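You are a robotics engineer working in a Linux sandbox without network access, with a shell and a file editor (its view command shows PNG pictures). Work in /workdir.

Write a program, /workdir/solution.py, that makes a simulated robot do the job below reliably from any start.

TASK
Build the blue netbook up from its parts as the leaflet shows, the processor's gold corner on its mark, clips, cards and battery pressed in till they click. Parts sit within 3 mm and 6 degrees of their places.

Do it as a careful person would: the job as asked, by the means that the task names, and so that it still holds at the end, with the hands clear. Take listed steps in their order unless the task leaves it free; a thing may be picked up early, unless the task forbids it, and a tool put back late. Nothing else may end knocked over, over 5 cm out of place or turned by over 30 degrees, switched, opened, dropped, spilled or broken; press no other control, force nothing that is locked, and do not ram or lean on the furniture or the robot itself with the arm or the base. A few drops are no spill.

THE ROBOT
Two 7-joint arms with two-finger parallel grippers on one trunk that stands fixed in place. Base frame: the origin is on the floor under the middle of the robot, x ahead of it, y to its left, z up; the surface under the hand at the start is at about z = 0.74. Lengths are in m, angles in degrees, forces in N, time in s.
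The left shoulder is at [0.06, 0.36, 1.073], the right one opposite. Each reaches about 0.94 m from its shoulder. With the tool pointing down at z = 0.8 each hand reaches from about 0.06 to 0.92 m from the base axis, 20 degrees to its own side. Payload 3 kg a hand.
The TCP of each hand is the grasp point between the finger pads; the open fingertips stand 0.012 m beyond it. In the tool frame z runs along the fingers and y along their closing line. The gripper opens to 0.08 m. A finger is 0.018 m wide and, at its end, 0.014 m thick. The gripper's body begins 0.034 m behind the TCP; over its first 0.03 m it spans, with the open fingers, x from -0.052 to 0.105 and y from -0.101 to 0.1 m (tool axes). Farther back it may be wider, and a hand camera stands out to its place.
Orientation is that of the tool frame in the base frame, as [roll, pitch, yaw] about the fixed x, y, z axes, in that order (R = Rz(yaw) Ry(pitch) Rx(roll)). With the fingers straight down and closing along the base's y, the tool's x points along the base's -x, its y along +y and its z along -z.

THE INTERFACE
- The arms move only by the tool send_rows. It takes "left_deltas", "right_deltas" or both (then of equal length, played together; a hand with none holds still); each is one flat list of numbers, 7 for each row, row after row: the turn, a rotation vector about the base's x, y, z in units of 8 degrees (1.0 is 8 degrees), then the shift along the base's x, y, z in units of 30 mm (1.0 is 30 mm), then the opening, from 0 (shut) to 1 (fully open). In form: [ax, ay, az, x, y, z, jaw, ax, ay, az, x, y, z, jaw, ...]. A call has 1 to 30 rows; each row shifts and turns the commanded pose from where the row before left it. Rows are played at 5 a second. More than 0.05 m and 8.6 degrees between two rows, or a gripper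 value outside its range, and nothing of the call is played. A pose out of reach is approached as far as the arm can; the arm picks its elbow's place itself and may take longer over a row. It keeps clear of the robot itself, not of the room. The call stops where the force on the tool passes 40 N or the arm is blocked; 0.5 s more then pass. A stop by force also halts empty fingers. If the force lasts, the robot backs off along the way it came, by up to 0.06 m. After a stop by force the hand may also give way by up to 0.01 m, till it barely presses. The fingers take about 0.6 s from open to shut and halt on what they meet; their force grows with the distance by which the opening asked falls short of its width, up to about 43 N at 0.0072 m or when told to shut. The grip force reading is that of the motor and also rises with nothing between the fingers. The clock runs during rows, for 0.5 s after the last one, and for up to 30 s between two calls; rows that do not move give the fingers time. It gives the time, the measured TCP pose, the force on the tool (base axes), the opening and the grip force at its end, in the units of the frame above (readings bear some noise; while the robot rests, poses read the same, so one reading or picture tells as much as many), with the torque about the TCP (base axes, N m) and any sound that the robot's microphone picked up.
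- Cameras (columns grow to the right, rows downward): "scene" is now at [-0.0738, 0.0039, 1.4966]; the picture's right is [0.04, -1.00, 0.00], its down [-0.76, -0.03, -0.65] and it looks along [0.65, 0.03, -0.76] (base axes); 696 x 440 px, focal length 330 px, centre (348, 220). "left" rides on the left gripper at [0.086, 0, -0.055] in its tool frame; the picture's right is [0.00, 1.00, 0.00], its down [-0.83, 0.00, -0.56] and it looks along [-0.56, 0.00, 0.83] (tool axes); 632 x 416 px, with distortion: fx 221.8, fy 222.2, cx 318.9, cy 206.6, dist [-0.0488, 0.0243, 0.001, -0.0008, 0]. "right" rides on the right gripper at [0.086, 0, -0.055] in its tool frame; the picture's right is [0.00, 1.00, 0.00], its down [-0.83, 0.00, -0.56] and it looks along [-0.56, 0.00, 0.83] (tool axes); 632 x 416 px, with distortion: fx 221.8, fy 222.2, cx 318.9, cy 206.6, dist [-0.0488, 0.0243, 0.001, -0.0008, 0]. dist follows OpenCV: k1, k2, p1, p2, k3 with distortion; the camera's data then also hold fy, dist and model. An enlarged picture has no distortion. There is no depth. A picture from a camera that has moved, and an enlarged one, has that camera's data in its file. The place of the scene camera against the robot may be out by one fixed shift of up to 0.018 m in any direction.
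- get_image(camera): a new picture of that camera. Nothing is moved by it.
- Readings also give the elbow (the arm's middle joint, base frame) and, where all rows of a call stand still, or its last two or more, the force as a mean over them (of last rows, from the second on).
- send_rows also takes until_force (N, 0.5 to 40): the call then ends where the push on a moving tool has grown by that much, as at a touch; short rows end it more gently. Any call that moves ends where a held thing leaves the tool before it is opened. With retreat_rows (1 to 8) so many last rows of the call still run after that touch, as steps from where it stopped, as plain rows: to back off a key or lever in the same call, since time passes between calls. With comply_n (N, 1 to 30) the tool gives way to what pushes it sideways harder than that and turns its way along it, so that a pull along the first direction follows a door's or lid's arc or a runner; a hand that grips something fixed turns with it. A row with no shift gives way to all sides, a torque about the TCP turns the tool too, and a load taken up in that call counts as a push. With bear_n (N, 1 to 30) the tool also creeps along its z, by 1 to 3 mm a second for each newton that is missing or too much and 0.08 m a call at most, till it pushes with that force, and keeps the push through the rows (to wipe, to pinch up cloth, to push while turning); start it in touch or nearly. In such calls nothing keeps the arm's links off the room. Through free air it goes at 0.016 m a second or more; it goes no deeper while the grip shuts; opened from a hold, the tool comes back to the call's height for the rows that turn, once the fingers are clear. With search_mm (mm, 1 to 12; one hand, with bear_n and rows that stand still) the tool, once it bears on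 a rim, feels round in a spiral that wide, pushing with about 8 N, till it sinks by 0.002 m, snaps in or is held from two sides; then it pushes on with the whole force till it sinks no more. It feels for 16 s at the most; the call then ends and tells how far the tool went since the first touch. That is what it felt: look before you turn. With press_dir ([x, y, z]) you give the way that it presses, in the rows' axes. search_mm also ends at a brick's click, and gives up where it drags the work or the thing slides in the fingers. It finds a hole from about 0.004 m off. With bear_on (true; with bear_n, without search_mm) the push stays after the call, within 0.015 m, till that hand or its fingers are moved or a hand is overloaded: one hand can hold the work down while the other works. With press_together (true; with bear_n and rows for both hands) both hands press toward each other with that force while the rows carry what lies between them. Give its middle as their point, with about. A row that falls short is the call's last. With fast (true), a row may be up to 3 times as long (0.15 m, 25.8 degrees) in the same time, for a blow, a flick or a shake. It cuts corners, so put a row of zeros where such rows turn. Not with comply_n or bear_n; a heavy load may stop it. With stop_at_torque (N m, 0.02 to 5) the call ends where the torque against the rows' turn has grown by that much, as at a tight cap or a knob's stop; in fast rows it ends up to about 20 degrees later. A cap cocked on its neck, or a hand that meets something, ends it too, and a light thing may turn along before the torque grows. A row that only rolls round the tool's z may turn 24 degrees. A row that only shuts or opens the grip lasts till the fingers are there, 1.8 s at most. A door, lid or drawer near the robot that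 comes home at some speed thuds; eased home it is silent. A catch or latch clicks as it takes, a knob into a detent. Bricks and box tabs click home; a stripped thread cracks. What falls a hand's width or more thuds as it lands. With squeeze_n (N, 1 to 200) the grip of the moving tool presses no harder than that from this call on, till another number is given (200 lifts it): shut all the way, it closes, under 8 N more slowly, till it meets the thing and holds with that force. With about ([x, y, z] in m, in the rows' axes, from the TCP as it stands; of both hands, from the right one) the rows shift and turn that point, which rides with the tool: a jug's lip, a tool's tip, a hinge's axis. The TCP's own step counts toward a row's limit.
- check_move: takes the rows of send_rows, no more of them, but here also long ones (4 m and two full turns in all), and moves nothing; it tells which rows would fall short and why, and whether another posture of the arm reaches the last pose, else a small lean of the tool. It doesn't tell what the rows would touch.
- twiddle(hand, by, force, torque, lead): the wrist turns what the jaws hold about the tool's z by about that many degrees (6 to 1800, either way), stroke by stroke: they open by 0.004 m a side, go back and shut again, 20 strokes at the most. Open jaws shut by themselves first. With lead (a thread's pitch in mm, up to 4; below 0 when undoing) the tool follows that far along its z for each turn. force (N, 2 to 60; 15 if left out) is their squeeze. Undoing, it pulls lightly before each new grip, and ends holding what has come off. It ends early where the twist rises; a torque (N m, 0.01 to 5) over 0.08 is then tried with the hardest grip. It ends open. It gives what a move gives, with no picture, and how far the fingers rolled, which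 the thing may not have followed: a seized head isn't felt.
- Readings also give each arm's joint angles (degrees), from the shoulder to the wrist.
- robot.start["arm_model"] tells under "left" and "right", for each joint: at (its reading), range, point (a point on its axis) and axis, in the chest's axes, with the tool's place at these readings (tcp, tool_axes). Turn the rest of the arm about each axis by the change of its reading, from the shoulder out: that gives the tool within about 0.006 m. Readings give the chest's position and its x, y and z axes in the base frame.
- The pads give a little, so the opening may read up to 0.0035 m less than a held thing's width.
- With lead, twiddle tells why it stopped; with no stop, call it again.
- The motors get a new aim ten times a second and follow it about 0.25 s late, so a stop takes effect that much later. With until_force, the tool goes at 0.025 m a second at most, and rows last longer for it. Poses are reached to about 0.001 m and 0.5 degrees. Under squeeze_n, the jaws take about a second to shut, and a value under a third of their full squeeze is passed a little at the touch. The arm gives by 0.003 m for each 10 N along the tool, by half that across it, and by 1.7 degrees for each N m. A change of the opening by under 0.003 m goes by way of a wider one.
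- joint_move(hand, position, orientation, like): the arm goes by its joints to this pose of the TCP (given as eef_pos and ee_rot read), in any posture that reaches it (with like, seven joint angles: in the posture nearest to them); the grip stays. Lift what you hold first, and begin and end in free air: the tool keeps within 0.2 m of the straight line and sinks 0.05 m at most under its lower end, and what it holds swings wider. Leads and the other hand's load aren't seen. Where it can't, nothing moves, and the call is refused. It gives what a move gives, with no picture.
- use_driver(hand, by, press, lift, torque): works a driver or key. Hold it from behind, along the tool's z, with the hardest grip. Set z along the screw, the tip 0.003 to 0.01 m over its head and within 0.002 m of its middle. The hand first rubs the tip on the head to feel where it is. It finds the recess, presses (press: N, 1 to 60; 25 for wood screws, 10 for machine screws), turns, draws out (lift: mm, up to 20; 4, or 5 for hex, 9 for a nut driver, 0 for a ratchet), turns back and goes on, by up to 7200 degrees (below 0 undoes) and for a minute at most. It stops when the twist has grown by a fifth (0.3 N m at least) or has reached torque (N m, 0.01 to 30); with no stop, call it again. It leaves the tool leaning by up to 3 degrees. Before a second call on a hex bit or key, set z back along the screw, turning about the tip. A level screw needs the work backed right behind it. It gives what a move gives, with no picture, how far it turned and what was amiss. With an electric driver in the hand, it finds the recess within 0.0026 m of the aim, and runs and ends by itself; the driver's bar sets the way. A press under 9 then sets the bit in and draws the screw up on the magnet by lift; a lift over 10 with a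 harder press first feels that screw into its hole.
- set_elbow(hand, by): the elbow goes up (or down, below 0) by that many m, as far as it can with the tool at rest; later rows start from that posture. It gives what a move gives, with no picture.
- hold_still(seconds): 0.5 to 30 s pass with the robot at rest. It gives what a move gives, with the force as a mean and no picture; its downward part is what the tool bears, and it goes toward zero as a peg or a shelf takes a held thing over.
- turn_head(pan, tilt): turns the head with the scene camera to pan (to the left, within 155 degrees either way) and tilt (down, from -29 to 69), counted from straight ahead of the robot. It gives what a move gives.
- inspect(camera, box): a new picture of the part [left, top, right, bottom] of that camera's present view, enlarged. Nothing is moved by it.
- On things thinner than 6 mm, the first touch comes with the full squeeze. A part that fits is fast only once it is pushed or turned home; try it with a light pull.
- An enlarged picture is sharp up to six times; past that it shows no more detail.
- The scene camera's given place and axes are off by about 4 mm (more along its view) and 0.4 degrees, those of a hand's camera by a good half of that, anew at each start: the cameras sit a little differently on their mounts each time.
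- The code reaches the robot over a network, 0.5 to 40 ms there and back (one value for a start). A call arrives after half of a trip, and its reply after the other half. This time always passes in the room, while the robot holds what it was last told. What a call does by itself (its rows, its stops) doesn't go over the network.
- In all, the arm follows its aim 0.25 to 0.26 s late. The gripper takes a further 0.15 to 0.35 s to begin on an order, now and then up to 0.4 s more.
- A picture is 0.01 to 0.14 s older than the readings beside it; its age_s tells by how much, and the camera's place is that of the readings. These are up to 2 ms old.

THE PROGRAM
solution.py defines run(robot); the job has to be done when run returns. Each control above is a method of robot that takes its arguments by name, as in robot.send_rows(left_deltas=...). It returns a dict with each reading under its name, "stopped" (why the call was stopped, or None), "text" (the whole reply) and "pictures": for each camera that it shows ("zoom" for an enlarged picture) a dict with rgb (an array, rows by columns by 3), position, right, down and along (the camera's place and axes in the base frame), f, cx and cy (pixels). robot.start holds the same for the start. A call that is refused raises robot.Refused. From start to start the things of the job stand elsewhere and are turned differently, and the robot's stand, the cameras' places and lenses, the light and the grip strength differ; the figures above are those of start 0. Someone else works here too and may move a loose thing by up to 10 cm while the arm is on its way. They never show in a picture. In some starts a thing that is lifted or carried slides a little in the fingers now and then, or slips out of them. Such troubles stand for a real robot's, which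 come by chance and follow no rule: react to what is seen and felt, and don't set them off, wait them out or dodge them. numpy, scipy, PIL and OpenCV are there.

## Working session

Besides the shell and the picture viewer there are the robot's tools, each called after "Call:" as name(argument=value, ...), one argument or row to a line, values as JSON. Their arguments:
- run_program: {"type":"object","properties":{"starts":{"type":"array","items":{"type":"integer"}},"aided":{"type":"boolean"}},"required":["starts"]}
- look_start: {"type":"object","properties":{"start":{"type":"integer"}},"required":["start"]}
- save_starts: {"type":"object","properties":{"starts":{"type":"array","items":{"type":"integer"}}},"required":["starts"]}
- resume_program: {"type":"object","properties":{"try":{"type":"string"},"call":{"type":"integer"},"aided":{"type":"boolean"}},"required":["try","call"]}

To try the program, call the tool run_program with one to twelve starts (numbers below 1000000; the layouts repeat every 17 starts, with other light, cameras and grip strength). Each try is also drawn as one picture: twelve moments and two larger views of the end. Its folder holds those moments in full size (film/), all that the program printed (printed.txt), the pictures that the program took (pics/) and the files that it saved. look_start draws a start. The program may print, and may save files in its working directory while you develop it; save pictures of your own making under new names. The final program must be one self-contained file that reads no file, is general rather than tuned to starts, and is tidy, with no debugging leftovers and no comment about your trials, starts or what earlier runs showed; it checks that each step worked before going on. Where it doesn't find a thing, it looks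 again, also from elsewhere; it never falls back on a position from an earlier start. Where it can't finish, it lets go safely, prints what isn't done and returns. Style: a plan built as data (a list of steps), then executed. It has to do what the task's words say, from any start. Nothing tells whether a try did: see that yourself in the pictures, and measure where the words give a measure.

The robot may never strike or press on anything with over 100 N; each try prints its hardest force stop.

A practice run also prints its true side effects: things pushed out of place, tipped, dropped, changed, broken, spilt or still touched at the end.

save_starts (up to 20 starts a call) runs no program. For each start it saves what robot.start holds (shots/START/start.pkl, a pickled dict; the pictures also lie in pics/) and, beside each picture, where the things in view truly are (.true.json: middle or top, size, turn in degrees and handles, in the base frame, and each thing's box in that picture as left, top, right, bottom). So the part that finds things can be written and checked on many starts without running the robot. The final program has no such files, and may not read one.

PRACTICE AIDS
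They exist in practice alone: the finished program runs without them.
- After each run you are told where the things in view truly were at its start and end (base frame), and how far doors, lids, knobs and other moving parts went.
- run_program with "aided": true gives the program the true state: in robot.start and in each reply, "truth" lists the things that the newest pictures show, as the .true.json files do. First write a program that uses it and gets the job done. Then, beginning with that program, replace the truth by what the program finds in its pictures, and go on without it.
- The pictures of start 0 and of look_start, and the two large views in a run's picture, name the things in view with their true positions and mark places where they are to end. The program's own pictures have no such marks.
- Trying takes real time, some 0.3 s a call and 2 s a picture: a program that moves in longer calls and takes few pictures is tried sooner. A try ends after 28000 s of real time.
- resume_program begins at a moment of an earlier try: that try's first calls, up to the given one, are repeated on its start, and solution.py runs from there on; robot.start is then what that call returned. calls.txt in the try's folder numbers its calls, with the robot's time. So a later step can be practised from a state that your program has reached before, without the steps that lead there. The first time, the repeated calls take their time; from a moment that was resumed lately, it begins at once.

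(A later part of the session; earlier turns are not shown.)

```bash
cd /workdir && cat src/e_bench.py
```

```text
# ---------------------------------------------------------------- the bench

FIXED = 0.02  # the spread of a coordinate that is known
STANDPOINTS = ((0, 0), (40, 110), (-30, -120), (-70, 30))  # where one survey after another looks from


@dataclass(eq=False)
class Thing:
    """A part or the chassis.

    merit: how well it showed when it was found. astray: its place is only a guess.
    failed: how often each grip on it has come to nothing.
    """
    name: str
    pose: np.ndarray
    built_in: bool = False
    merit: float = 0
    astray: bool = False
    failed: Counter = field(default_factory=Counter)

    @property
    def shape(self):
        return SHAPES[self.name]

    @property
    def middle(self):
        return apply(self.pose, self.shape.middle)

    def corners(self, margin=0):
        low, high = self.shape.low - [margin, margin, 0], self.shape.high + [margin, margin, 0]
        return apply(self.pose, list(product(*zip(low, high))))

    def near(self, point, margin):
        """The corners of as much of it as lies near a point."""
        local, centre = apply(inv(self.pose), self.corners(margin)), apply(inv(self.pose), point)
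        return apply(self.pose, np.clip(local, centre - 75, centre + 75))

    def covers(self, points, margin=0):
        local = apply(inv(self.pose), points)[..., :2]
        return ((local > self.shape.low[:2] - margin) & (local < self.shape.high[:2] + margin)).all(-1)


def doubt(name, shift, rise, tilt, yaw):
    """The spread of a part's pose; a round part's yaw is of no account."""
    return np.array([shift, shift, rise, tilt, tilt, FIXED if KINDS[name].turns == ROUND else yaw])


def spun(shape, pose, spin):
    """A pose turned about the shape's middle, by a rotation vector in the shape's axes."""
    return pose @ at(*shape.middle) @ twist([0, 0, 0, *spin]) @ at(*-shape.middle)


def recognise(name, shape, pose, views, spread, others=()):
    """Fit a part in each of the turns in which it looks much the same, and keep the best."""
    twins = KINDS[name].twins
    fits = [fit(shape, spun(shape, pose, (0, 0, 360 * k / twins)), views, spread, others) for k in range(twins)]
    return max(fits, key=itemgetter(1))


def detect(name, shape, views, centre, half, count, backdrop=(), lie=np.eye(4)):
    """The likeliest finds of a sort of part, the best first.

    With a backdrop, it may lie askew on that. lie: how it is turned over from lying flat.
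    """
    kind, scale = KINDS[name], float(np.clip(shape.radius / 18, 1.5, 5))
    turns = 1 if tilt_of(lie) % 180 else kind.turns
    yaws = [0] if turns == ROUND else np.arange(0, 360 / turns, 12 if shape.radius < 50 else 5)
    spread = doubt(name, scale + 1, 1, FIXED, 5 if shape.radius < 50 else 2.5)
    if name in ('main board', 'heat sink'):
        spread[2:5] = 4, 4, 2
    if backdrop:
        spread = doubt(name, scale + 2, 7, min(12, 500 / shape.radius), spread[5])
    for view in views:
        view.backdrop = backdrop
    found, outline = [], joined([(shape, lie)]) if tilt_of(lie) else shape
    for rest in (0, TRAY, 2 * TRAY) if backdrop else (kind.rest,):
        for pose, score in candidates(outline, views, TABLE + rest, centre, half, scale, yaws, count):
            middle = apply(pose, outline.middle)
            showing = [view for view in views if view.holds(view.project(middle))]
            showing.sort(key=lambda view: view.pixel_size(middle) + 0.003 * norm(view.project(middle) - [316, 207]))
            if showing:
                pose, share = recognise(name, shape, pose @ lie, showing[:2], spread)
                if backdrop and share > 0.25:
                    pose, share = max((pose, share), fit(shape, pose, showing[:2], spread), key=itemgetter(1))
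                if share > 0.4:
                    found.append(Thing(name, pose, merit=score + share))
                    found[-1].score = score  # dev
    return sorted(found, key=attrgetter('merit'), reverse=True)


class Bench:
    """What lies on the table, and how to get about over it and look at it.

    cloud: points on whatever else stands there. marks: the places that aren't bare.
    hull: the room that a hand is given in free air; it grows if the hand meets something.
    """

    def __init__(self, robot):
        self.sounds = []
        self.arms = [Arm(robot, side, self.sounds) for side in ('left', 'right')]
        self.active, self.chassis, self.things, self.mistaken = self.arms[0], None, [], []
        self.cloud, self.marks, self.standpoints = np.zeros((0, 3)), np.zeros((0, 3)), cycle(STANDPOINTS)
        self.hull = np.array(HAND_BODY) + [-5, 5, 5, 0]

    def bodies(self, but=None):
        return [(thing.shape, thing.pose) for thing in self.things if thing is not but]

    def obstacles(self, but=None, over=0):
        points = [apply(pose, shape.surface) for shape, pose in self.bodies(but)]
        return np.vstack([self.cloud[self.cloud[:, 2] > TABLE + over], *points])

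    def park(self, arm):
        if not arm.parked:
            if arm.pose[2, 3] < 920 or arm.pose[0, 3] > 620:
                self.cross(arm, at(520, 260 * arm.sign, 930))
            arm.swing(at(330, 500 * arm.sign, 990))
            arm.parked = True

    def travel(self, arm, goal):
        """Bring a hand to a pose, with the other arm out of its way."""
        self.park(self.arms[arm is self.arms[0]])
        if arm.parked:
            arm.swing(at(520, 260 * arm.sign, 930))
        self.active, arm.parked = arm, False
        self.cross(arm, goal)

    def cross(self, arm, goal):
        """Go up, across and down to a pose, by the lowest way that is clear."""
        boxes, level = [*self.hull, (-15, 15, max(arm.opening, arm.width) / 2 + 25, -15)], TABLE + 45
        if arm.load:
            low, high = (f(apply(inv(arm.pose), arm.load.corners(8)), 0) for f in (np.min, np.max))
            boxes.append((low[0], high[0], max(-low[1], high[1]), low[2] - 10))
            level += max(0, arm.pose[2, 3] - arm.load.corners()[:, 2].min())
        points, best = self.obstacles(arm.load)[::3], (np.inf, None, None)
        for lift in range(0, 200, 25):
            ends = [raised(pose, max(0, level + lift - pose[2, 3])) for pose in (arm.pose, goal)]
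            for stops in (ends, [ends[0], at(-100) @ ends[0], at(-100) @ ends[1], ends[1]]):
                path = [pose for a, b in zip(stops, stops[1:]) for pose in arm.line(a, b, 30 if arm.load else 45)]
                if stops is ends or all(np.isfinite(arm.strain(pose)) for pose in stops[1:-1]):
                    worst = max(0, *(intrusion(pose, boxes, points) for pose in path))
                    if worst + lift / 20 < best[0]:
                        best = worst + lift / 20, ends[0], path
            if best[0] <= (lift + 25) / 20:
                break
        _, above, path = best
        legs = [arm.line(arm.pose, above, 25)] if above[2, 3] > arm.pose[2, 3] + 2 else []
        legs += [path] + ([arm.line(path[-1], goal, 20)] if path[-1][2, 3] > goal[2, 3] + 2 else [])
        for leg in legs:
            if arm.send(leg):
                self.hull += [-8, 8, 8, 0]
                arm.move(at(-60, 0, 30) @ arm.pose, 15)
                raise Setback('the hand met something on its way')
            arm.square()
            if arm.misses(leg[-1]) and (arm.move(leg[-1], 10) or arm.misses(leg[-1])):
                raise Setback("the hand doesn't get there")

    def arm_for(self, thing):
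        """The arm to look at a thing with."""
        busy = self.active.load or thing.middle[1] * self.active.sign > -100
        return self.active if busy else self.arms[self.active is self.arms[0]]

    def hides(self, eye, point):
        """Whether something tall stands between an eye and a point."""
        line, tall = np.linspace(point, eye, 30), self.cloud[self.cloud[:, 2] > point[2] + 25]
        return ((norm(tall[:, None, :2] - line[:, :2], axis=2) < 8) & (tall[:, 2:] > line[:, 2])).any(1).sum() > 3

    def standpoints_round(self, arm, point, distance, slant):
        """Two poses from which the camera sees a point from either side."""
        points, here = self.obstacles(arm.load), np.clip(arm.roll(arm.pose) - 45 * arm.sign, -60, 60)
        angles = (55, slant, 0), (35, 35, 0), (35, 35, -20), (22, 45, -30)
        for choosy, farther, centre, (yaw, lean, pitch) in product(
                (True, False), (1, 1.25, 1.6), (here, 0, 60, -60, 120, -120), angles):
            poses = [arm.facing(point, distance * farther, centre + side * yaw, lean, pitch) for side in (-1, 1)]
            if all(np.isfinite(arm.strain(pose)) and intrusion(pose, self.hull, points) < -10
                   and not (choosy and self.hides((pose @ arm.camera)[:3, 3], point)) for pose in poses):
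                return sorted(poses, key=lambda pose: abs(arm.roll(pose) - arm.roll(arm.pose)))
        raise Setback('there is no good view of the part')

    def overlook(self, arm, shift):
        """Pictures of one side of the table: pairs of whole ones, and enlarged ones."""
        pairs, details = [], []
        arm.opening = 0
        for x, pitch in ((450, 14), (640, 3)):
            self.travel(arm, arm.stance((x + shift[0], (230 + shift[1]) * arm.sign, 1100), 0, pitch))
            first = arm.picture()
            details += [arm.picture(box=(left, 40, left + 320, 250)) for left in (20, 296)]
            arm.move(at(35, -35 * arm.sign) @ arm.pose)
            pairs.append((first, arm.picture()))
        return pairs, details

    def skyline(self, arm):
        """The upper parts of the tall things at the back of one side of the table."""
        self.travel(arm, arm.stance((540, 280 * arm.sign, 1100), 0, -45))
        first = arm.picture()
        arm.move(at(0, -50 * arm.sign) @ arm.pose)
        points = relief(first, arm.picture(), (1150, 280 * arm.sign, 900), (-1, 0, 0))
        return points[points[:, 2] > TABLE + 70]

    def tune(self, arm, pairs, details):
        """Take the table's colour for the camera's white balance, and the chassis for how it is mounted."""
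        pixels = pairs[0][0].project(level_grid(range(330, 800, 10), range(-400, 400, 10), TABLE))
        balance = GROUND / np.median(pairs[0][0].sample(pixels)[pairs[0][0].holds(pixels)], 0)
        arm.gain, views = arm.gain * balance, [*details, *pairs[0], *pairs[1]]
        for view in views:
            view.rgb *= balance
        found = detect('chassis', SHAPES['chassis'], details, (600, 0), (260, 300), 4)
        if not found:
            raise Setback("the chassis isn't seen")
        chassis, shots = found[0], [pair[0] for pair in pairs]
        for yaw, distance, slant, pitch in ((60, 240, 22, 0), (-30, 260, 25, 20), (-120, 240, 22, 0), (0, 150, 38, 0)):
            self.travel(arm, arm.facing(chassis.middle, distance, yaw * arm.sign, slant, pitch))
            shots.append(arm.picture(chassis.corners(5)))
        arm.mount, chassis.pose, miss = calibrate(shots, raised(chassis.pose, TABLE - chassis.pose[2, 3]))
        note('tuned', arm.side, miss, six(arm.mount), six(chassis.pose))
        if miss > 1:
            raise Setback("the camera couldn't be set against the chassis")
        for view in views:
            view.pose = view.given @ arm.mount
        return Thing('chassis', chassis.pose, built_in=True)

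    def survey(self, lost=None):
        """Find the loose parts and what else stands on the table, each time from other standpoints.

        lost: a sort of part that may lie anyhow, and on anything.
        """
        if self.chassis:
            self.find_chassis()
        pairs, views, cloud, shift, chassis = [], [], [], next(self.standpoints), self.chassis
        for arm in self.arms:
            wide, details = self.overlook(arm, shift)
            chassis = self.chassis or self.tune(arm, wide, details)
            cloud.append(self.skyline(arm))
            cloud += [relief(a, b, (*a.pose[:2, 3] + [250, 0], TABLE), (0, 0, 1)) for a, b in wide]
            pairs, views = pairs + wide, views + details
        found = [thing for thing in self.things if not thing.built_in]
        self.chassis, self.things = chassis, [thing for thing in self.things if thing.built_in] or [chassis]
        wanted = Counter(step.part for step in PLAN) - Counter(thing.name for thing in self.things)
        for name, count in wanted.items():
            found += detect(name, SHAPES[name], views, (640, 0), (330, 540), count + 3,
                            self.bodies() if name == lost else ())
        for thing in sorted(found, key=lambda thing: 0.6 * self.among(thing, self.mistaken) - thing.merit):
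            if wanted[thing.name] and not self.among(thing, self.things):
                wanted[thing.name] -= 1
                self.things.append(thing)
                note('  seen', thing.name, thing.merit, six(thing.pose).round())
        cloud, marks = np.vstack(cloud), clutter([view for pair in pairs for view in pair])
        cloud = cloud[cloud[:, 2] > TABLE + 18]
        for thing in self.things:
            cloud = cloud[~thing.covers(cloud, 10) | (cloud[:, 2] > TABLE + 60)]
            marks = marks if KINDS[thing.name].rest else marks[~thing.covers(marks, 14)]
        cells, counts = np.unique(np.rint(cloud / 5), axis=0, return_counts=True)
        self.cloud, self.marks = cells[counts > 2] * 5, marks

    @staticmethod
    def among(thing, others):
        """Whether a find is one of those things over again."""
        return any(norm((thing.middle - other.middle)[:2]) < (12 if other.name == thing.name else 8)
                   and (other.name == thing.name or not other.built_in) for other in others)

    def seek(self, thing, shape):
        """Look round the place where a thing was. Returns its pose, or None."""
        arm, views, centre = self.arm_for(thing), [], thing.middle
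        for pose in self.standpoints_round(arm, centre, 270 + shape.radius / 2, 16):
            self.travel(arm, pose)
            views.append(arm.picture(centre + np.array(list(product((-1, 1), (-1, 1), [0]))) * (110 + shape.radius)))
        others = [other for other in self.things if other is not thing]
        for found in detect(thing.name, shape, views, centre[:2], (135, 135), 3,
                            () if thing is self.chassis else self.bodies(thing)):
            note('  seek', thing.name, found.merit, six(found.pose).round())
            if not self.among(found, others):
                return found.pose
        return None

    def shift_chassis(self, pose):
        shift = pose @ inv(self.chassis.pose)
        for thing in self.things:
            if thing.built_in:
                thing.pose = shift @ thing.pose

    def find_chassis(self):
        """Find the chassis anew, with what is in it by now."""
        whole = joined((thing.shape, inv(self.chassis.pose) @ thing.pose) for thing in self.things if thing.built_in)
        pose = self.seek(self.chassis, whole)
        if pose is None:
            raise Setback("the chassis isn't seen")
        self.shift_chassis(at(*pose[:2, 3], TABLE, yaw_of(pose)))

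    def follow(self, base, views):
        """Bring the place of the chassis up to date, and then that of a base in it. Returns whether it is seen."""
        before = base.pose  # dev
        pose, share = fit(self.chassis.shape, self.chassis.pose, views, doubt('chassis', 2.5, FIXED, FIXED, 0.8),
                          self.bodies(self.chassis))
        if share > 0.45:
            self.shift_chassis(pose)
            if base is not self.chassis:
                base.pose = fit(base.shape, base.pose, views, doubt(base.name, 0.3, FIXED, FIXED, 0.15),
                                self.bodies(base))[0]
        note('  follow', share, six(inv(before) @ base.pose)[[0, 1, 5]])
        return share > 0.45

    def examine(self, thing, base):
        """Measure a part from two sides, and look round if it isn't where it was. Returns the views."""
        for _ in range(3):
            pose = self.seek(thing, thing.shape) if thing.astray else thing.pose
            if pose is None:
                break
            thing.pose, thing.astray = pose, False
            arm, views, wide = self.arm_for(thing), [], []
            inside = self.chassis.covers(thing.middle)
            for pose in self.standpoints_round(arm, thing.middle, 150 + 0.7 * thing.shape.radius, 26):
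                self.travel(arm, pose)
                views.append(arm.picture(thing.corners(15)))
                wide += [arm.picture(self.chassis.corners())] if inside else []
            if inside and not self.follow(base, views + wide):
                before = self.chassis.pose
                self.find_chassis()
                thing.pose = self.chassis.pose @ inv(before) @ thing.pose
                continue
            spread = doubt(thing.name, 2.5, 2, min(5, 200 / thing.shape.radius), min(4, 200 / thing.shape.radius))
            pose, share = recognise(thing.name, thing.shape, thing.pose, views, spread, self.bodies(thing))
            note(' examine', thing.name, arm.side, share, six(pose) - [0, 0, TABLE, 0, 0, 0], tilt_of(pose))
            if share > 0.5:
                thing.pose = pose
                return views
            thing.astray = True
        self.things.remove(thing)
        self.mistaken.append(thing)
        raise Setback(f"the {thing.name} isn't where it was")
```

```bash
cd /workdir && cat src/f_ways.py
```

```text
# ---------------------------------------------------------------- choosing a way

@dataclass
class Hold:
    """How an arm takes hold of a part.

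    hand: the hand's pose on the part. lift: how much higher than that the fingers have to stay.
    gap: how much wider than the part they are open on their way down.
    """
    cost: float
    arm: Arm
    grip: tuple
    hand: np.ndarray
    lift: float
    gap: float


@dataclass
class Move:
    """A part's way to a goal: the holds at its beginning and at its end."""
    pick: Hold
    place: Hold

    @property
    def cost(self):
        return self.pick.cost + self.place.cost


def leaning(pitch):
    """A hand that leans about its closing line, with its lowest edge where its tips would be."""
    if not pitch:
        return np.eye(4)
    return rigid((0, 0, 0.9), turn([0, pitch, 0])) @ at(0.9 / np.sin(np.radians(pitch)) - 9 * np.sign(pitch))


def across(thing):
    """The grips that lie about level on a part as it is, each with the upright hand's pose at its middle."""
    kind, up = KINDS[thing.name], thing.pose[2, :3]
    yaw = np.degrees(np.arctan2(up[1], up[0])) if kind.turns == ROUND else 0
    lines = [(grip, turn([0, 0, grip[3] + yaw])[:, 1]) for grip in kind.grips]
    lines.append(((*kind.top[:2], kind.top[2] / 2, None, kind.top[2]), np.array([0, 0, 1])))
    for (grip, line), sign in product(lines, (1, -1)):
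        if abs(line @ up) < 0.42:
            side = np.cross(sign * line, up) / norm(np.cross(line, up))
            yield grip, rigid(grip[:3], np.c_[side, sign * line, np.cross(side, sign * line)])


def tipping(thing, hold):
    """How to lean the hand for letting go of a part low over the table and nearly face up, as (cost, pose)."""
    points, options = apply(inv(hold.hand), thing.shape.points), []
    boxes = [*HAND_BODY, *finger_boxes(hold.grip[4] + 4)]
    for roll, pitch in product((0, 18, -18), range(-30, 80, 10)):
        hand = twist([0, 0, 0, roll, pitch, 0])
        bottom = apply(hand, points)[:, 2].min()
        height = max(TABLE - bottom, intrusion(hand, boxes, points[:0]) + 3)
        fall, tilt = height + bottom - TABLE, tilt_of(hand @ inv(hold.hand))
        options.append((max(0, tilt - 25) / 8 + fall / 25 + tilt_of(hand) / 40, raised(hand, height)))
    return min(options, key=itemgetter(0))


def best_move(picks, places):
    return min((Move(picks[key], places[key]) for key in picks if key in places), key=attrgetter('cost'), default=None)


class Planner(Bench):
    """Finds the holds and ways that the arms can manage among the things on the table."""

    def judge(self, thing, pose):
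        """A function that tells, for a hand near that pose, its strain and how far its fingers are in the way."""
        wide, close = (points[norm(points[:, :2] - pose[:2, 3], axis=1) < reach] for points, reach in
                       ((self.obstacles(thing), 230), (self.obstacles(thing, 35), 130)))
        wide = np.unique(np.ceil(wide / [6, 6, 3]) - [0.5, 0.5, 0], axis=0) * [6, 6, 3]

        def rate(arm, hand, opening):
            strain = arm.strain(hand)
            squeeze = intrusion(hand, HAND_BODY, wide) if np.isfinite(strain) else np.inf
            if squeeze > 4:
                return np.inf, np.inf
            return (strain + max(0, squeeze + 2) + (tilt_of(hand) / 16) ** 2,
                    max(0, intrusion(hand, finger_boxes(opening), close)))

        return rate

    def holds(self, thing, pose, grips, turns, gap, leeway):
        """The holds that can be reached on a part at a pose; of those that differ by a turn of the part, the best."""
        rate, holds = self.judge(thing, pose), {}
        spins = [at(yaw=360 * k / turns) for k in range(turns)]
        for (rank, grip), pitch, flip in product(enumerate(grips), (0, 8, -8, 15, -15, 22, -22, 30, -30, 37, -37),
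                                                 (0, 180) if turns == 1 else (0,)):
            hand = at(*grip[:3], grip[3] + flip) @ leaning(pitch)
            for arm, spin in product(self.arms, spins):
                strain, lift = rate(arm, pose @ spin @ hand, grip[4] + gap)
                cost = strain + lift + (rank + abs(pitch) / 20) / 2 + 0.4 * arm.parked
                key = arm, rank, pitch, flip
                if lift <= leeway(grip) and (key not in holds or cost < holds[key].cost):
                    holds[key] = Hold(cost, arm, grip, spin @ hand, lift, gap)
        return holds

    def picks(self, thing, pose):
        """The holds by which a part can be taken from a pose."""
        kind = KINDS[thing.name]
        holds = self.holds(thing, pose, kind.grips, kind.turns, 8, lambda grip: max(0.3, kind.top[2] - grip[2] - 2.5))
        for hold in holds.values():
            hold.cost += 2 * thing.failed[hold.grip] + 2 * thing.failed[hold.grip, hold.arm]
        return holds

    def places(self, thing, pose):
        """The holds by which a part can be put at a pose."""
        kind = KINDS[thing.name]
        return self.holds(thing, pose, kind.grips, kind.turns, 2.6, lambda grip: 7.5)

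    def pinches(self, thing):
        """The holds on a part that lies askew or overturned, by as much of its sides as stands clear."""
        rate, reach = self.judge(thing, thing.pose), thing.shape.radius / 2
        for (grip, upright), pitch, shift in product(across(thing), (0, 12, -12, 23, -23, 35), (0, 0.6, -0.6, 1, -1)):
            hand = upright @ twist([0, 0, 0, 0, pitch, 0]) @ at(shift * np.clip(reach, 5, 14))
            x, y, z = apply(inv(hand), thing.shape.surface).T
            top = min(z[(np.abs(x) < 7.5) & (side * y > grip[4] / 2 - 0.7)].max(initial=-99) for side in (1, -1))
            hand = hand @ at(z=top - 4)
            for arm, gap in product(self.arms if top > -99 and z[np.abs(x) < 40].max() < top + 35 else (), (8, 5)):
                strain, lift = rate(arm, thing.pose @ hand, grip[4] + gap)
                if lift < 2.5:
                    cost = strain / 2 + lift + abs(shift) + (8 - gap) / 3 + 0.4 * arm.parked + 3 * thing.failed[grip]
                    yield Hold(cost, arm, grip, hand, lift, gap)

    def righting(self, thing):
        """A pinch, and the pose over bare table at which to let go of the part then; or None."""
        options = [(hold, *tipping(thing, hold)) for hold in self.pinches(thing) if thing.failed[hold.grip] < 3]
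        for hold, _, lean in sorted(options, key=lambda option: option[0].cost + option[1])[:6]:
            arm, ways = hold.arm, []
            places = {tuple(apply(spot, thing.shape.middle)[:2].round()) for spot in
                      islice(self.spots(thing, np.array([500, 230 * arm.sign])), 40)}
            for place in places:
                rate = self.judge(thing, at(*place))
                for hand in (at(*place, 0, yaw) @ lean for yaw in range(0, 360, 30)):
                    outward = 1 + hand[:3, 2] @ turn([0, 0, arm.azimuth(place)])[:, 0] / np.sin(np.radians(max(tilt_of(hand), 1)))
                    ways.append((sum(rate(arm, hand, hold.grip[4] + 4)) + outward * (tilt_of(hand) / 20) ** 2, hand))
            cost, hand = min(ways, key=itemgetter(0), default=(np.inf, None))
            if np.isfinite(cost):
                return hold, hand @ inv(hold.hand)
        return None

    def touch(self, thing, goal):
        """The best way to keep the shut fingertips on a part from where it is to a goal, at its middle if possible."""
        rate, (x, y, _) = self.judge(thing, goal), (thing.shape.high - thing.shape.low) * 0.36
        for offsets in ([(0, 0)], [(x, 0), (-x, 0), (0, y), (0, -y)]):
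            holds = []
            for point in (at(*offset) @ at(*KINDS[thing.name].top) for offset in offsets):
                for hold in self.holds(thing, thing.pose @ point, [(0, 0, 0, 0, 0)], ROUND, 0, lambda grip: 1).values():
                    hold.hand = point @ hold.hand
                    hold.cost += sum(rate(hold.arm, goal @ hold.hand, 0))
                    holds += [hold] if np.isfinite(hold.cost) else []
            if holds:
                return min(holds, key=attrgetter('cost'))
        return None

    def spots(self, thing, near):
        """Poses at which a part could lie on bare table, the nearest to a point first."""
        others = [other for other in self.things if other is not thing]
        points = np.vstack([self.marks, self.obstacles(thing)[::3]])
        shape, taken = thing.shape, []
        for x, y in sorted(product(range(370, 760, 20), range(-400, 401, 20)), key=lambda p: norm(p - near[:2])):
            if any(norm(np.subtract(p, (x, y))) < 50 for p in taken) or any(o.covers((x, y, 0), 20) for o in others):
                continue
            for yaw in [0] if KINDS[thing.name].turns == ROUND else range(0, 360, 30):
                pose = at(x, y, TABLE - shape.low[2], yaw) @ at(*-shape.middle[:2])
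                if not Thing(thing.name, pose).covers(points, 24).any():
                    taken.append((x, y))
                    yield pose

    def relay(self, thing, picks, places, near):
        """A move to a spot on the table from where the part can go on, as (cost of both, move, spot)."""
        best = np.inf, None, None
        for count, spot in enumerate(islice(self.spots(thing, near), 100)):
            first = best_move(picks, self.places(thing, spot))
            second = first and best_move(self.picks(thing, spot), places)
            if second and first.cost + second.cost < best[0]:
                best = first.cost + second.cost, first, spot
            if best[1] and count > 20:
                break
        return best

    def drag(self, thing):
        """Where to slide a part so that it can be gripped there, as (touch, goal), or None."""
        points = self.obstacles(thing, 35)
        points = np.vstack([self.marks[:0 if thing.pose[2, 3] > TABLE + 5 else None],
                            points[points[:, 2] > thing.corners()[:, 2].min() + 1]])
        points, options = points[~thing.covers(points, 14)], []
        for heading in range(0, 360, 30):
            way = [at(*turn([0, 0, heading])[:, 0] * distance) @ thing.pose for distance in range(20, 180, 20)]
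            way = list(takewhile(lambda pose: not Thing(thing.name, pose).covers(points, 3).any(), way))
            for count, (nearly, goal) in enumerate(zip(way, way[1:])):
                if self.picks(thing, nearly):
                    cost = min((hold.cost for hold in self.picks(thing, goal).values()), default=np.inf)
                    options.append((cost + count / 2, goal))
                    if cost < 1:
                        break
        for _, goal in sorted(options, key=lambda option: option[0])[:8]:
            hold = self.touch(thing, goal)
            if hold:
                return hold, goal
        return None

    def hindrance(self, thing):
        """A loose part without which the thing could be gripped or slid, or None."""
        loose = [other for other in self.things if other is not thing and not other.built_in]
        for other in sorted(loose, key=lambda other: norm(other.corners()[:, :2] - thing.middle[:2], axis=1).min())[:3]:
            self.things.remove(other)
            helps = self.picks(thing, thing.pose) or self.drag(thing)
            self.things.append(other)
            if helps:
                return other
        return None
```

```bash
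cd /workdir && cat src/a_shapes.py
```

```text
"""Build the blue netbook up from its parts.

PLAN lists the leaflet's steps. The hand cameras survey the table, and each part is found by fitting the edges of its
shape to the pictures. For each step the robot looks at the part, does what it needs next (carry it, lay it down for
another grip, slide it or press it) and looks again, till the part is seen in its seat and, if it has a latch, has been
heard to click.

Lengths are in mm, angles in degrees, poses are 4 x 4 matrices in the base frame.
"""
import re
from collections import Counter
from dataclasses import dataclass, field
from functools import partial
from itertools import cycle, dropwhile, islice, product, takewhile
from operator import attrgetter, itemgetter

import cv2
import numpy as np
from numpy.linalg import inv, norm
from scipy.ndimage import gaussian_filter1d
from scipy.optimize import least_squares
from scipy.spatial import ConvexHull
from scipy.spatial.transform import Rotation

TABLE = 740.0  # the height of the table top
TRAY = 11.0  # how far over it the parts on a tray lie
ZENITH = np.array([0, 0, 1e4])


# ---------------------------------------------------------------- poses

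def wrap(angle):
    return (angle + 180) % 360 - 180


def turn(vector):
    return Rotation.from_rotvec(vector, degrees=True).as_matrix()


def turn_of(matrix):
    return Rotation.from_matrix(matrix).as_rotvec(degrees=True)


def rigid(position, rotation):
    pose = np.eye(4)
    pose[:3, :3], pose[:3, 3] = rotation, position
    return pose


def at(x=0, y=0, z=0, yaw=0):
    return rigid((x, y, z), turn([0, 0, yaw]))


def twist(change):
    """The pose of a shift (three numbers) and a rotation vector (three more)."""
    return rigid(change[:3], turn(change[3:6]))


def apply(pose, points):
    return np.asarray(points) @ pose[:3, :3].T + pose[:3, 3]


def yaw_of(pose):
    return np.degrees(np.arctan2(pose[1, 0] - pose[0, 1], pose[0, 0] + pose[1, 1]))


def raised(pose, height):
    return at(z=height) @ pose


def levelled(pose):
    return at(*pose[:3, 3], yaw_of(pose))


def tilt_of(pose):
    return np.degrees(np.arccos(np.clip(pose[2, 2], -1, 1)))


def level_grid(xs, ys, z):
    return np.stack(np.meshgrid(xs, ys, [float(z)]), -1)[:, :, 0]


# ---------------------------------------------------------------- shapes of the parts

GROUND, SHADE, UNKNOWN = (165, 167, 168), (26, 24, 26), (np.nan,) * 3
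BLUE, FLOOR, BLACK, WHITE = (70, 90, 140), (138, 135, 136), (52, 51, 52), (238, 230, 220)
GREEN, GOLD, YELLOW, BROWN = (58, 105, 68), (195, 160, 85), (245, 195, 60), (75, 55, 40)
GREY, DARK, SILVER, COPPER = (100, 100, 104), (80, 78, 80), (175, 175, 180), (175, 95, 42)
RED, PURPLE, NAVY, RUST, FINS = (198, 60, 55), (100, 68, 142), (60, 88, 155), (165, 62, 58), (130, 62, 28)


def prism(outline, low, high, colour):
    """A convex upright solid, as (top corners, bottom corners, colour)."""
    ones = np.ones(len(outline))
    return np.c_[outline, high * ones], np.c_[outline, low * ones], colour


def box(x0, x1, y0, y1, low, high, colour):
    return prism([(x0, y0), (x1, y0), (x1, y1), (x0, y1)], low, high, colour)


def arc(x, y, rx, ry, first=0, last=337.5, count=16):
    angles = np.radians(np.linspace(first, last, count))
    return [(x + rx * np.cos(a), y + ry * np.sin(a)) for a in angles]


def disc(x, y, radius, low, high, colour):
    return prism(arc(x, y, radius * 1.012, radius * 1.012), low, high, colour)


def rounded(half_x, half_y, radius):
    x, y = half_x - radius, half_y - radius
    corners = ((x, y), (-x, y), (-x, -y), (x, -y))
    return [p for k, c in enumerate(corners) for p in arc(*c, radius, radius, 90 * k, 90 * k + 90, 4)]


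def guides(x, y, half_x, half_y, leg, low, high, colour, wall=2.0):
    """The four L-shaped corner guides round a seat of that half size."""
    solids = []
    for sx in (-1, 1):
        for sy in (-1, 1):
            cx, cy = x + sx * (half_x + wall), y + sy * (half_y + wall)
            solids += [box(cx, cx - sx * leg, cy, cy - sy * wall, low, high, colour),
                       box(cx, cx - sx * wall, cy, cy - sy * leg, low, high, colour)]
    return solids


def slot(x, y, half_x, half_y, low):
    """The rails, guides and connector that take a card."""
    rails = [box(x + s * (half_x - 7), x + s * (half_x - 1), y - half_y + 1, y + half_y - 1,
                 low, low + 4, BLACK) for s in (-1, 1)]
    plug = box(x - half_x + 5, x + half_x - 5, y + half_y + 0.5, y + half_y + 4, low, low + 5, WHITE)
    return rails + [plug] + guides(x, y, half_x + 0.3, half_y + 0.3, 7, low, low + 6.6, BLACK)


def chassis_solids():
    def rim(y):
        return np.interp(y, (-92.5, 33), (14.8, 26.7))

    def ring(half_x, half_y, radius):
        points = rounded(half_x, half_y, radius)
        return points[:8] + [(-half_x, 33)] + points[8:] + [(half_x, 33)]

    outer, inner = ring(135.1, 92.6, 8), ring(131, 88.3, 4)
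    solids = [prism(inner, 0, 10.4, FLOOR), box(76, 126, 20, 84, 10, 16, BLUE), disc(-102, 34, 12.4, 10, 20.2, BLACK)]
    for k in range(len(outer)):
        quad = np.array([outer[k - 1], outer[k], inner[k], inner[k - 1]])
        solids.append(prism(quad, 1, rim(quad[:, 1]), BLUE))
    pins = [(-121, 56, 1.7, 23.2), (-85, 72, 1.7, 23.2), (-121, 56, 3.8, 17), (-85, 72, 3.8, 17),
            (-121, 72, 2.5, 17), (-85, 56, 2.5, 17), (112, 10, 1.7, 19), (-112, 10, 1.7, 19), (-112, -30, 1.7, 19),
            *((x, 26.1, 1.7, 19) for x in (-62, -18, 18, 62)), *((x, -66, 1.7, 19) for x in (-124, -86, 86, 124))]
    solids += [prism(arc(x, y, r, r, 0, 300, 6), top - 6.2, top, UNKNOWN) for x, y, r, top in pins]
    solids += guides(0, -64, 75.3, 21.3, 10, 10, 14.5, UNKNOWN)
    return solids + slot(101, 66, 21, 11, 16) + slot(101, 35, 15, 11, 16)


def board_solids():
    solids = [box(-120, 120, -28, 28, 0, 1.6, GREEN), box(-18, 18, -18, 18, 1.6, 3.6, BROWN),
              box(-13.3, 13.3, -13.3, 13.3, 3.6, 3.85, GOLD), box(20, 34, -27.7, -22.1, 1.6, 3.9, WHITE),
              prism([(-14.3, -14.3), (-5.3, -14.3), (-14.3, -5.3)], 3.6, 3.9, YELLOW),
              prism([(-17.8, -18.2), (-23.2, -18.2), (-17.8, -23.5)], 1.6, 1.65, YELLOW)]
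    for x, y in ((112, 20), (-112, 20), (-112, -20)):
        solids += [disc(x, y, 3.9, 1.6, 1.62, GOLD), disc(x, y, 2.1, 1.6, 1.64, GREY)]
    for x in (-91.4, -61.4, 52.7, 82.8):
        solids.append(box(x, x + 9, -23.8, -14.8, 1.6, 3.1, GREY))
    for x in (-76.4, -46.4, 37.7, 67.7):
        solids.append(box(x, x + 9, -23.8, -14.8, 1.6, 2.4, BLACK))
    for s in (-1, 1):
        solids += slot(70 * s, 6, 34, 15, 0.02) + [disc(26 * s, 0, 3.2, 1.6, 7.0, GREY)]
    return solids + guides(0, 0, 15.3, 15.3, 9.9, 3.6, 5.4, BROWN)


def processor_solids():
    return [box(-15, 15, -15, 15, 0, 1.3, GREEN), prism(rounded(11.4, 11.4, 2), 1.3, 3.0, SILVER),
            prism([(-15, -15), (-5, -15), (-15, -5)], 1.3, 3.4, YELLOW)]


def fan_solids():
    body = prism([(26, 25), (-26, 25)] + arc(0, 0, 26, 25, 180, 360, 13), 0, 10, DARK)
    ears = [disc(22 * s, -20.8, 4.6, 0, 3.4, DARK) for s in (-1, 1)]
    return [body, *ears, disc(0, 0, 18.8, 10, 10.02, SHADE), disc(0, 0, 6.9, 10, 10.04, WHITE)]


def sink_solids():
    solids = [box(-16.1, 16.1, -16.1, 16.1, 0, 2, COPPER), box(-5.1, 5.1, -12, 90, 3.2, 3.6, COPPER),
              box(-65.3, 65.3, 85.6, 95.4, 3.2, 3.6, COPPER), box(-65.2, 65.2, 84.7, 96.3, -10.4, 2.6, FINS)]
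    for s in (-1, 1):
        solids += [box(16 * s, 26 * s, -3.5, 3.5, 0, 1.6, SILVER), disc(26 * s, 0, 5.3, 0, 1.6, SILVER)]
    return solids


def card_solids(half_x, half_y, colour, chip_x, chip_y, label_x, label_y):
    return [box(-half_x, half_x, -half_y, half_y, 1.2, 2.4, colour), box(-chip_x, chip_x, *chip_y, 0, 3.6, BLACK),
            box(-label_x, label_x, *label_y, 3.6, 3.62, WHITE),
            box(1.5 - half_x, half_x - 1.5, half_y - 4.3, half_y - 0.2, 2.4, 2.42, GOLD)]


def usb_solids():
    solids = [box(-23, 23, -13, 13, 0, 1.6, PURPLE), box(7, 12, -11, 2, 1.6, 3.3, WHITE)]
    for s in (-1, 1):
        solids += [box(-11.1, 4.1, 0.7 * s, 12.2 * s, 1.6, 6.9, SILVER),
                   disc(18 * s, 8 * s, 3.9, 1.6, 1.62, GOLD), disc(18 * s, 8 * s, 2.2, 1.6, 1.64, BLACK)]
    return solids


def speaker_solids():
    ears = [disc(19 * s, 0, 4.7, 0, 4.4, NAVY) for s in (-1, 1)]
    return [prism(rounded(15, 11, 3), 0, 9.5, DARK), *ears, prism(rounded(11.7, 7.7, 7), 9.5, 9.8, BLACK),
            prism(rounded(7.3, 3.8, 3.6), 9.8, 10.05, SILVER)]


def battery_solids():
    return [box(-75, 75, -21, 21, 0, 10.4, BLACK), box(20, 34, 25, 31, 4, 9, WHITE),
            box(32.5, 57, -12.5, 5.5, 10.4, 10.42, WHITE)]


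class Shape:
    """A set of coloured convex solids. shade: how bright their sides are.

    points, tangents: strung along their edges. surface: those points, and more all over their tops.
    """

    def __init__(self, solids, shade=0.42):
        self.solids, self.shade, corners = solids, shade, [np.vstack(solid[:2]) for solid in solids]
        hulls = [np.unique(ConvexHull(c).equations.round(5), axis=0) for c in corners]
        most = max(map(len, hulls))
        self.planes = np.array([np.resize(h, (most, 4)) for h in hulls])
        self.bounds = np.array([(c.min(0), c.max(0)) for c in corners])
        self.colours = np.array([solid[2] for solid in solids], float)
        self.low, self.high = self.bounds[:, 0].min(0), self.bounds[:, 1].max(0)
        self.middle = (self.low + self.high) / 2
        self.radius = max(norm(c[:, :2] - self.middle[:2], axis=1).max() for c in corners)
        spacing = np.clip(self.radius / 35, 0.6, 2.5)
        points, tangents = [], []
        for top, bottom, _ in solids:
            for loop in (top, bottom) if top[0, 2] - bottom[0, 2] > 0.5 else (top,):
                for a, b in zip(loop, np.roll(loop, 1, axis=0)):
                    count = max(1, round(norm(b - a) / spacing))
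                    points += [a + (b - a) * (k + 0.5) / count for k in range(count)]
                    tangents += [(b - a) / norm(b - a)] * count
        self.points, self.tangents = np.array(points), np.array(tangents)
        grid = level_grid(*(np.arange(self.low[k] + 3, self.high[k], 6) for k in (0, 1)), 0).reshape(-1, 3)
        grid[:, 2] = ZENITH[2] * (1 - self.cast(ZENITH, grid - ZENITH)[0])
        self.surface = np.vstack([self.points, grid[np.isfinite(grid[:, 2])]])

    def cast(self, origin, rays, up=(0, 0, 1)):
        """Where each ray first meets the shape, in lengths of the ray, and the colour there, lit from up."""
        centres, radii = self.bounds.mean(1) - origin, norm(self.bounds[:, 1] - self.bounds[:, 0], axis=1) / 2
        along = rays / norm(rays, axis=1, keepdims=True) @ centres.T
        ray, solid = np.nonzero((centres ** 2).sum(1) - along ** 2 < radii ** 2)
        slope = np.einsum('pkj,pj->pk', self.planes[solid, :, :3], rays[ray]) + 1e-12
        cross = -(self.planes[..., :3] @ origin + self.planes[..., 3])[solid] / slope
        entries = np.where(slope < 0, cross, 0)
        enter, leave = entries.max(1, initial=0), np.where(slope > 0, cross, np.inf).min(1, initial=np.inf)
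        hits = np.flatnonzero(enter < leave)
        hits = hits[np.argsort(-enter[hits])]
        facing_up = self.planes[solid[hits], entries[hits].argmax(1), :3] @ up > 0.5
        depth, colour = np.full(len(rays), np.inf), np.tile(np.float64(GROUND), (len(rays), 1))
        depth[ray[hits]] = enter[hits]
        colour[ray[hits]] = self.colours[solid[hits]] * np.where(facing_up, 1, self.shade)[:, None]
        return depth, colour


def joined(bodies):
    """Posed shapes as one shape."""
    return Shape([(apply(pose, top), apply(pose, bottom), colour)
                  for shape, pose in bodies for top, bottom, colour in shape.solids])


def cast(bodies, origin, rays, backdrop=()):
    """Where each ray first meets one of the posed shapes, and the colour there, or else that of the backdrop."""
    depth, ways = np.full(len(rays), np.inf), rays / norm(rays, axis=1, keepdims=True)
    colour = cast(backdrop, origin, rays)[1] if backdrop else np.tile(np.float64(GROUND), (len(rays), 1))
    for shape, pose in bodies:
        middle = apply(pose, shape.middle) - origin
        near = np.flatnonzero(middle @ middle - (ways @ middle) ** 2 < norm(shape.high - shape.middle) ** 2)
        d, c = shape.cast(apply(inv(pose), origin), rays[near] @ pose[:3, :3], pose[2, :3])
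        first = d < depth[near]
        depth[near[first]], colour[near[first]] = d[first], c[first]
    return depth, colour


SHAPES = {
    'chassis': Shape(chassis_solids()),
    'main board': Shape(board_solids()),
    'processor': Shape(processor_solids()),
    'fan': Shape(fan_solids()),
    'heat sink': Shape(sink_solids()),
    'clip': Shape([disc(0, 0, 5.9, 0, 5.6, RED)]),
    'memory module': Shape(card_solids(34, 15, NAVY, 32.5, (-14.2, 8.7), 20.5, (-9.8, 1.2))),
    'wireless card': Shape(card_solids(15, 11, RUST, 13.5, (-10, 5), 9, (-7.3, 0.7))),
    'storage card': Shape(card_solids(21, 11, BLACK, 19.5, (-10, 5), 12.5, (-7.5, 0.5))),
    'clock cell': Shape([disc(0, 0, 9.9, 0, 3.2, YELLOW)], shade=0.9),
    'USB board': Shape(usb_solids()),
    'speaker': Shape(speaker_solids()),
    'battery': Shape(battery_solids()),
}


FINGER = Shape([box(-9.5, 9.5, 0, 15, -0.3, 19, UNKNOWN),
                (box(-11, 11, 8, 28, 0, 37, UNKNOWN)[0], box(-9.5, 9.5, 0, 15, 17, 0, UNKNOWN)[1], UNKNOWN),
                box(-11, 11, 8, 28, 36, 50, UNKNOWN)])
PALM = Shape([box(-13.5, 36, -101, 101, 46.3, 110, UNKNOWN)])
```

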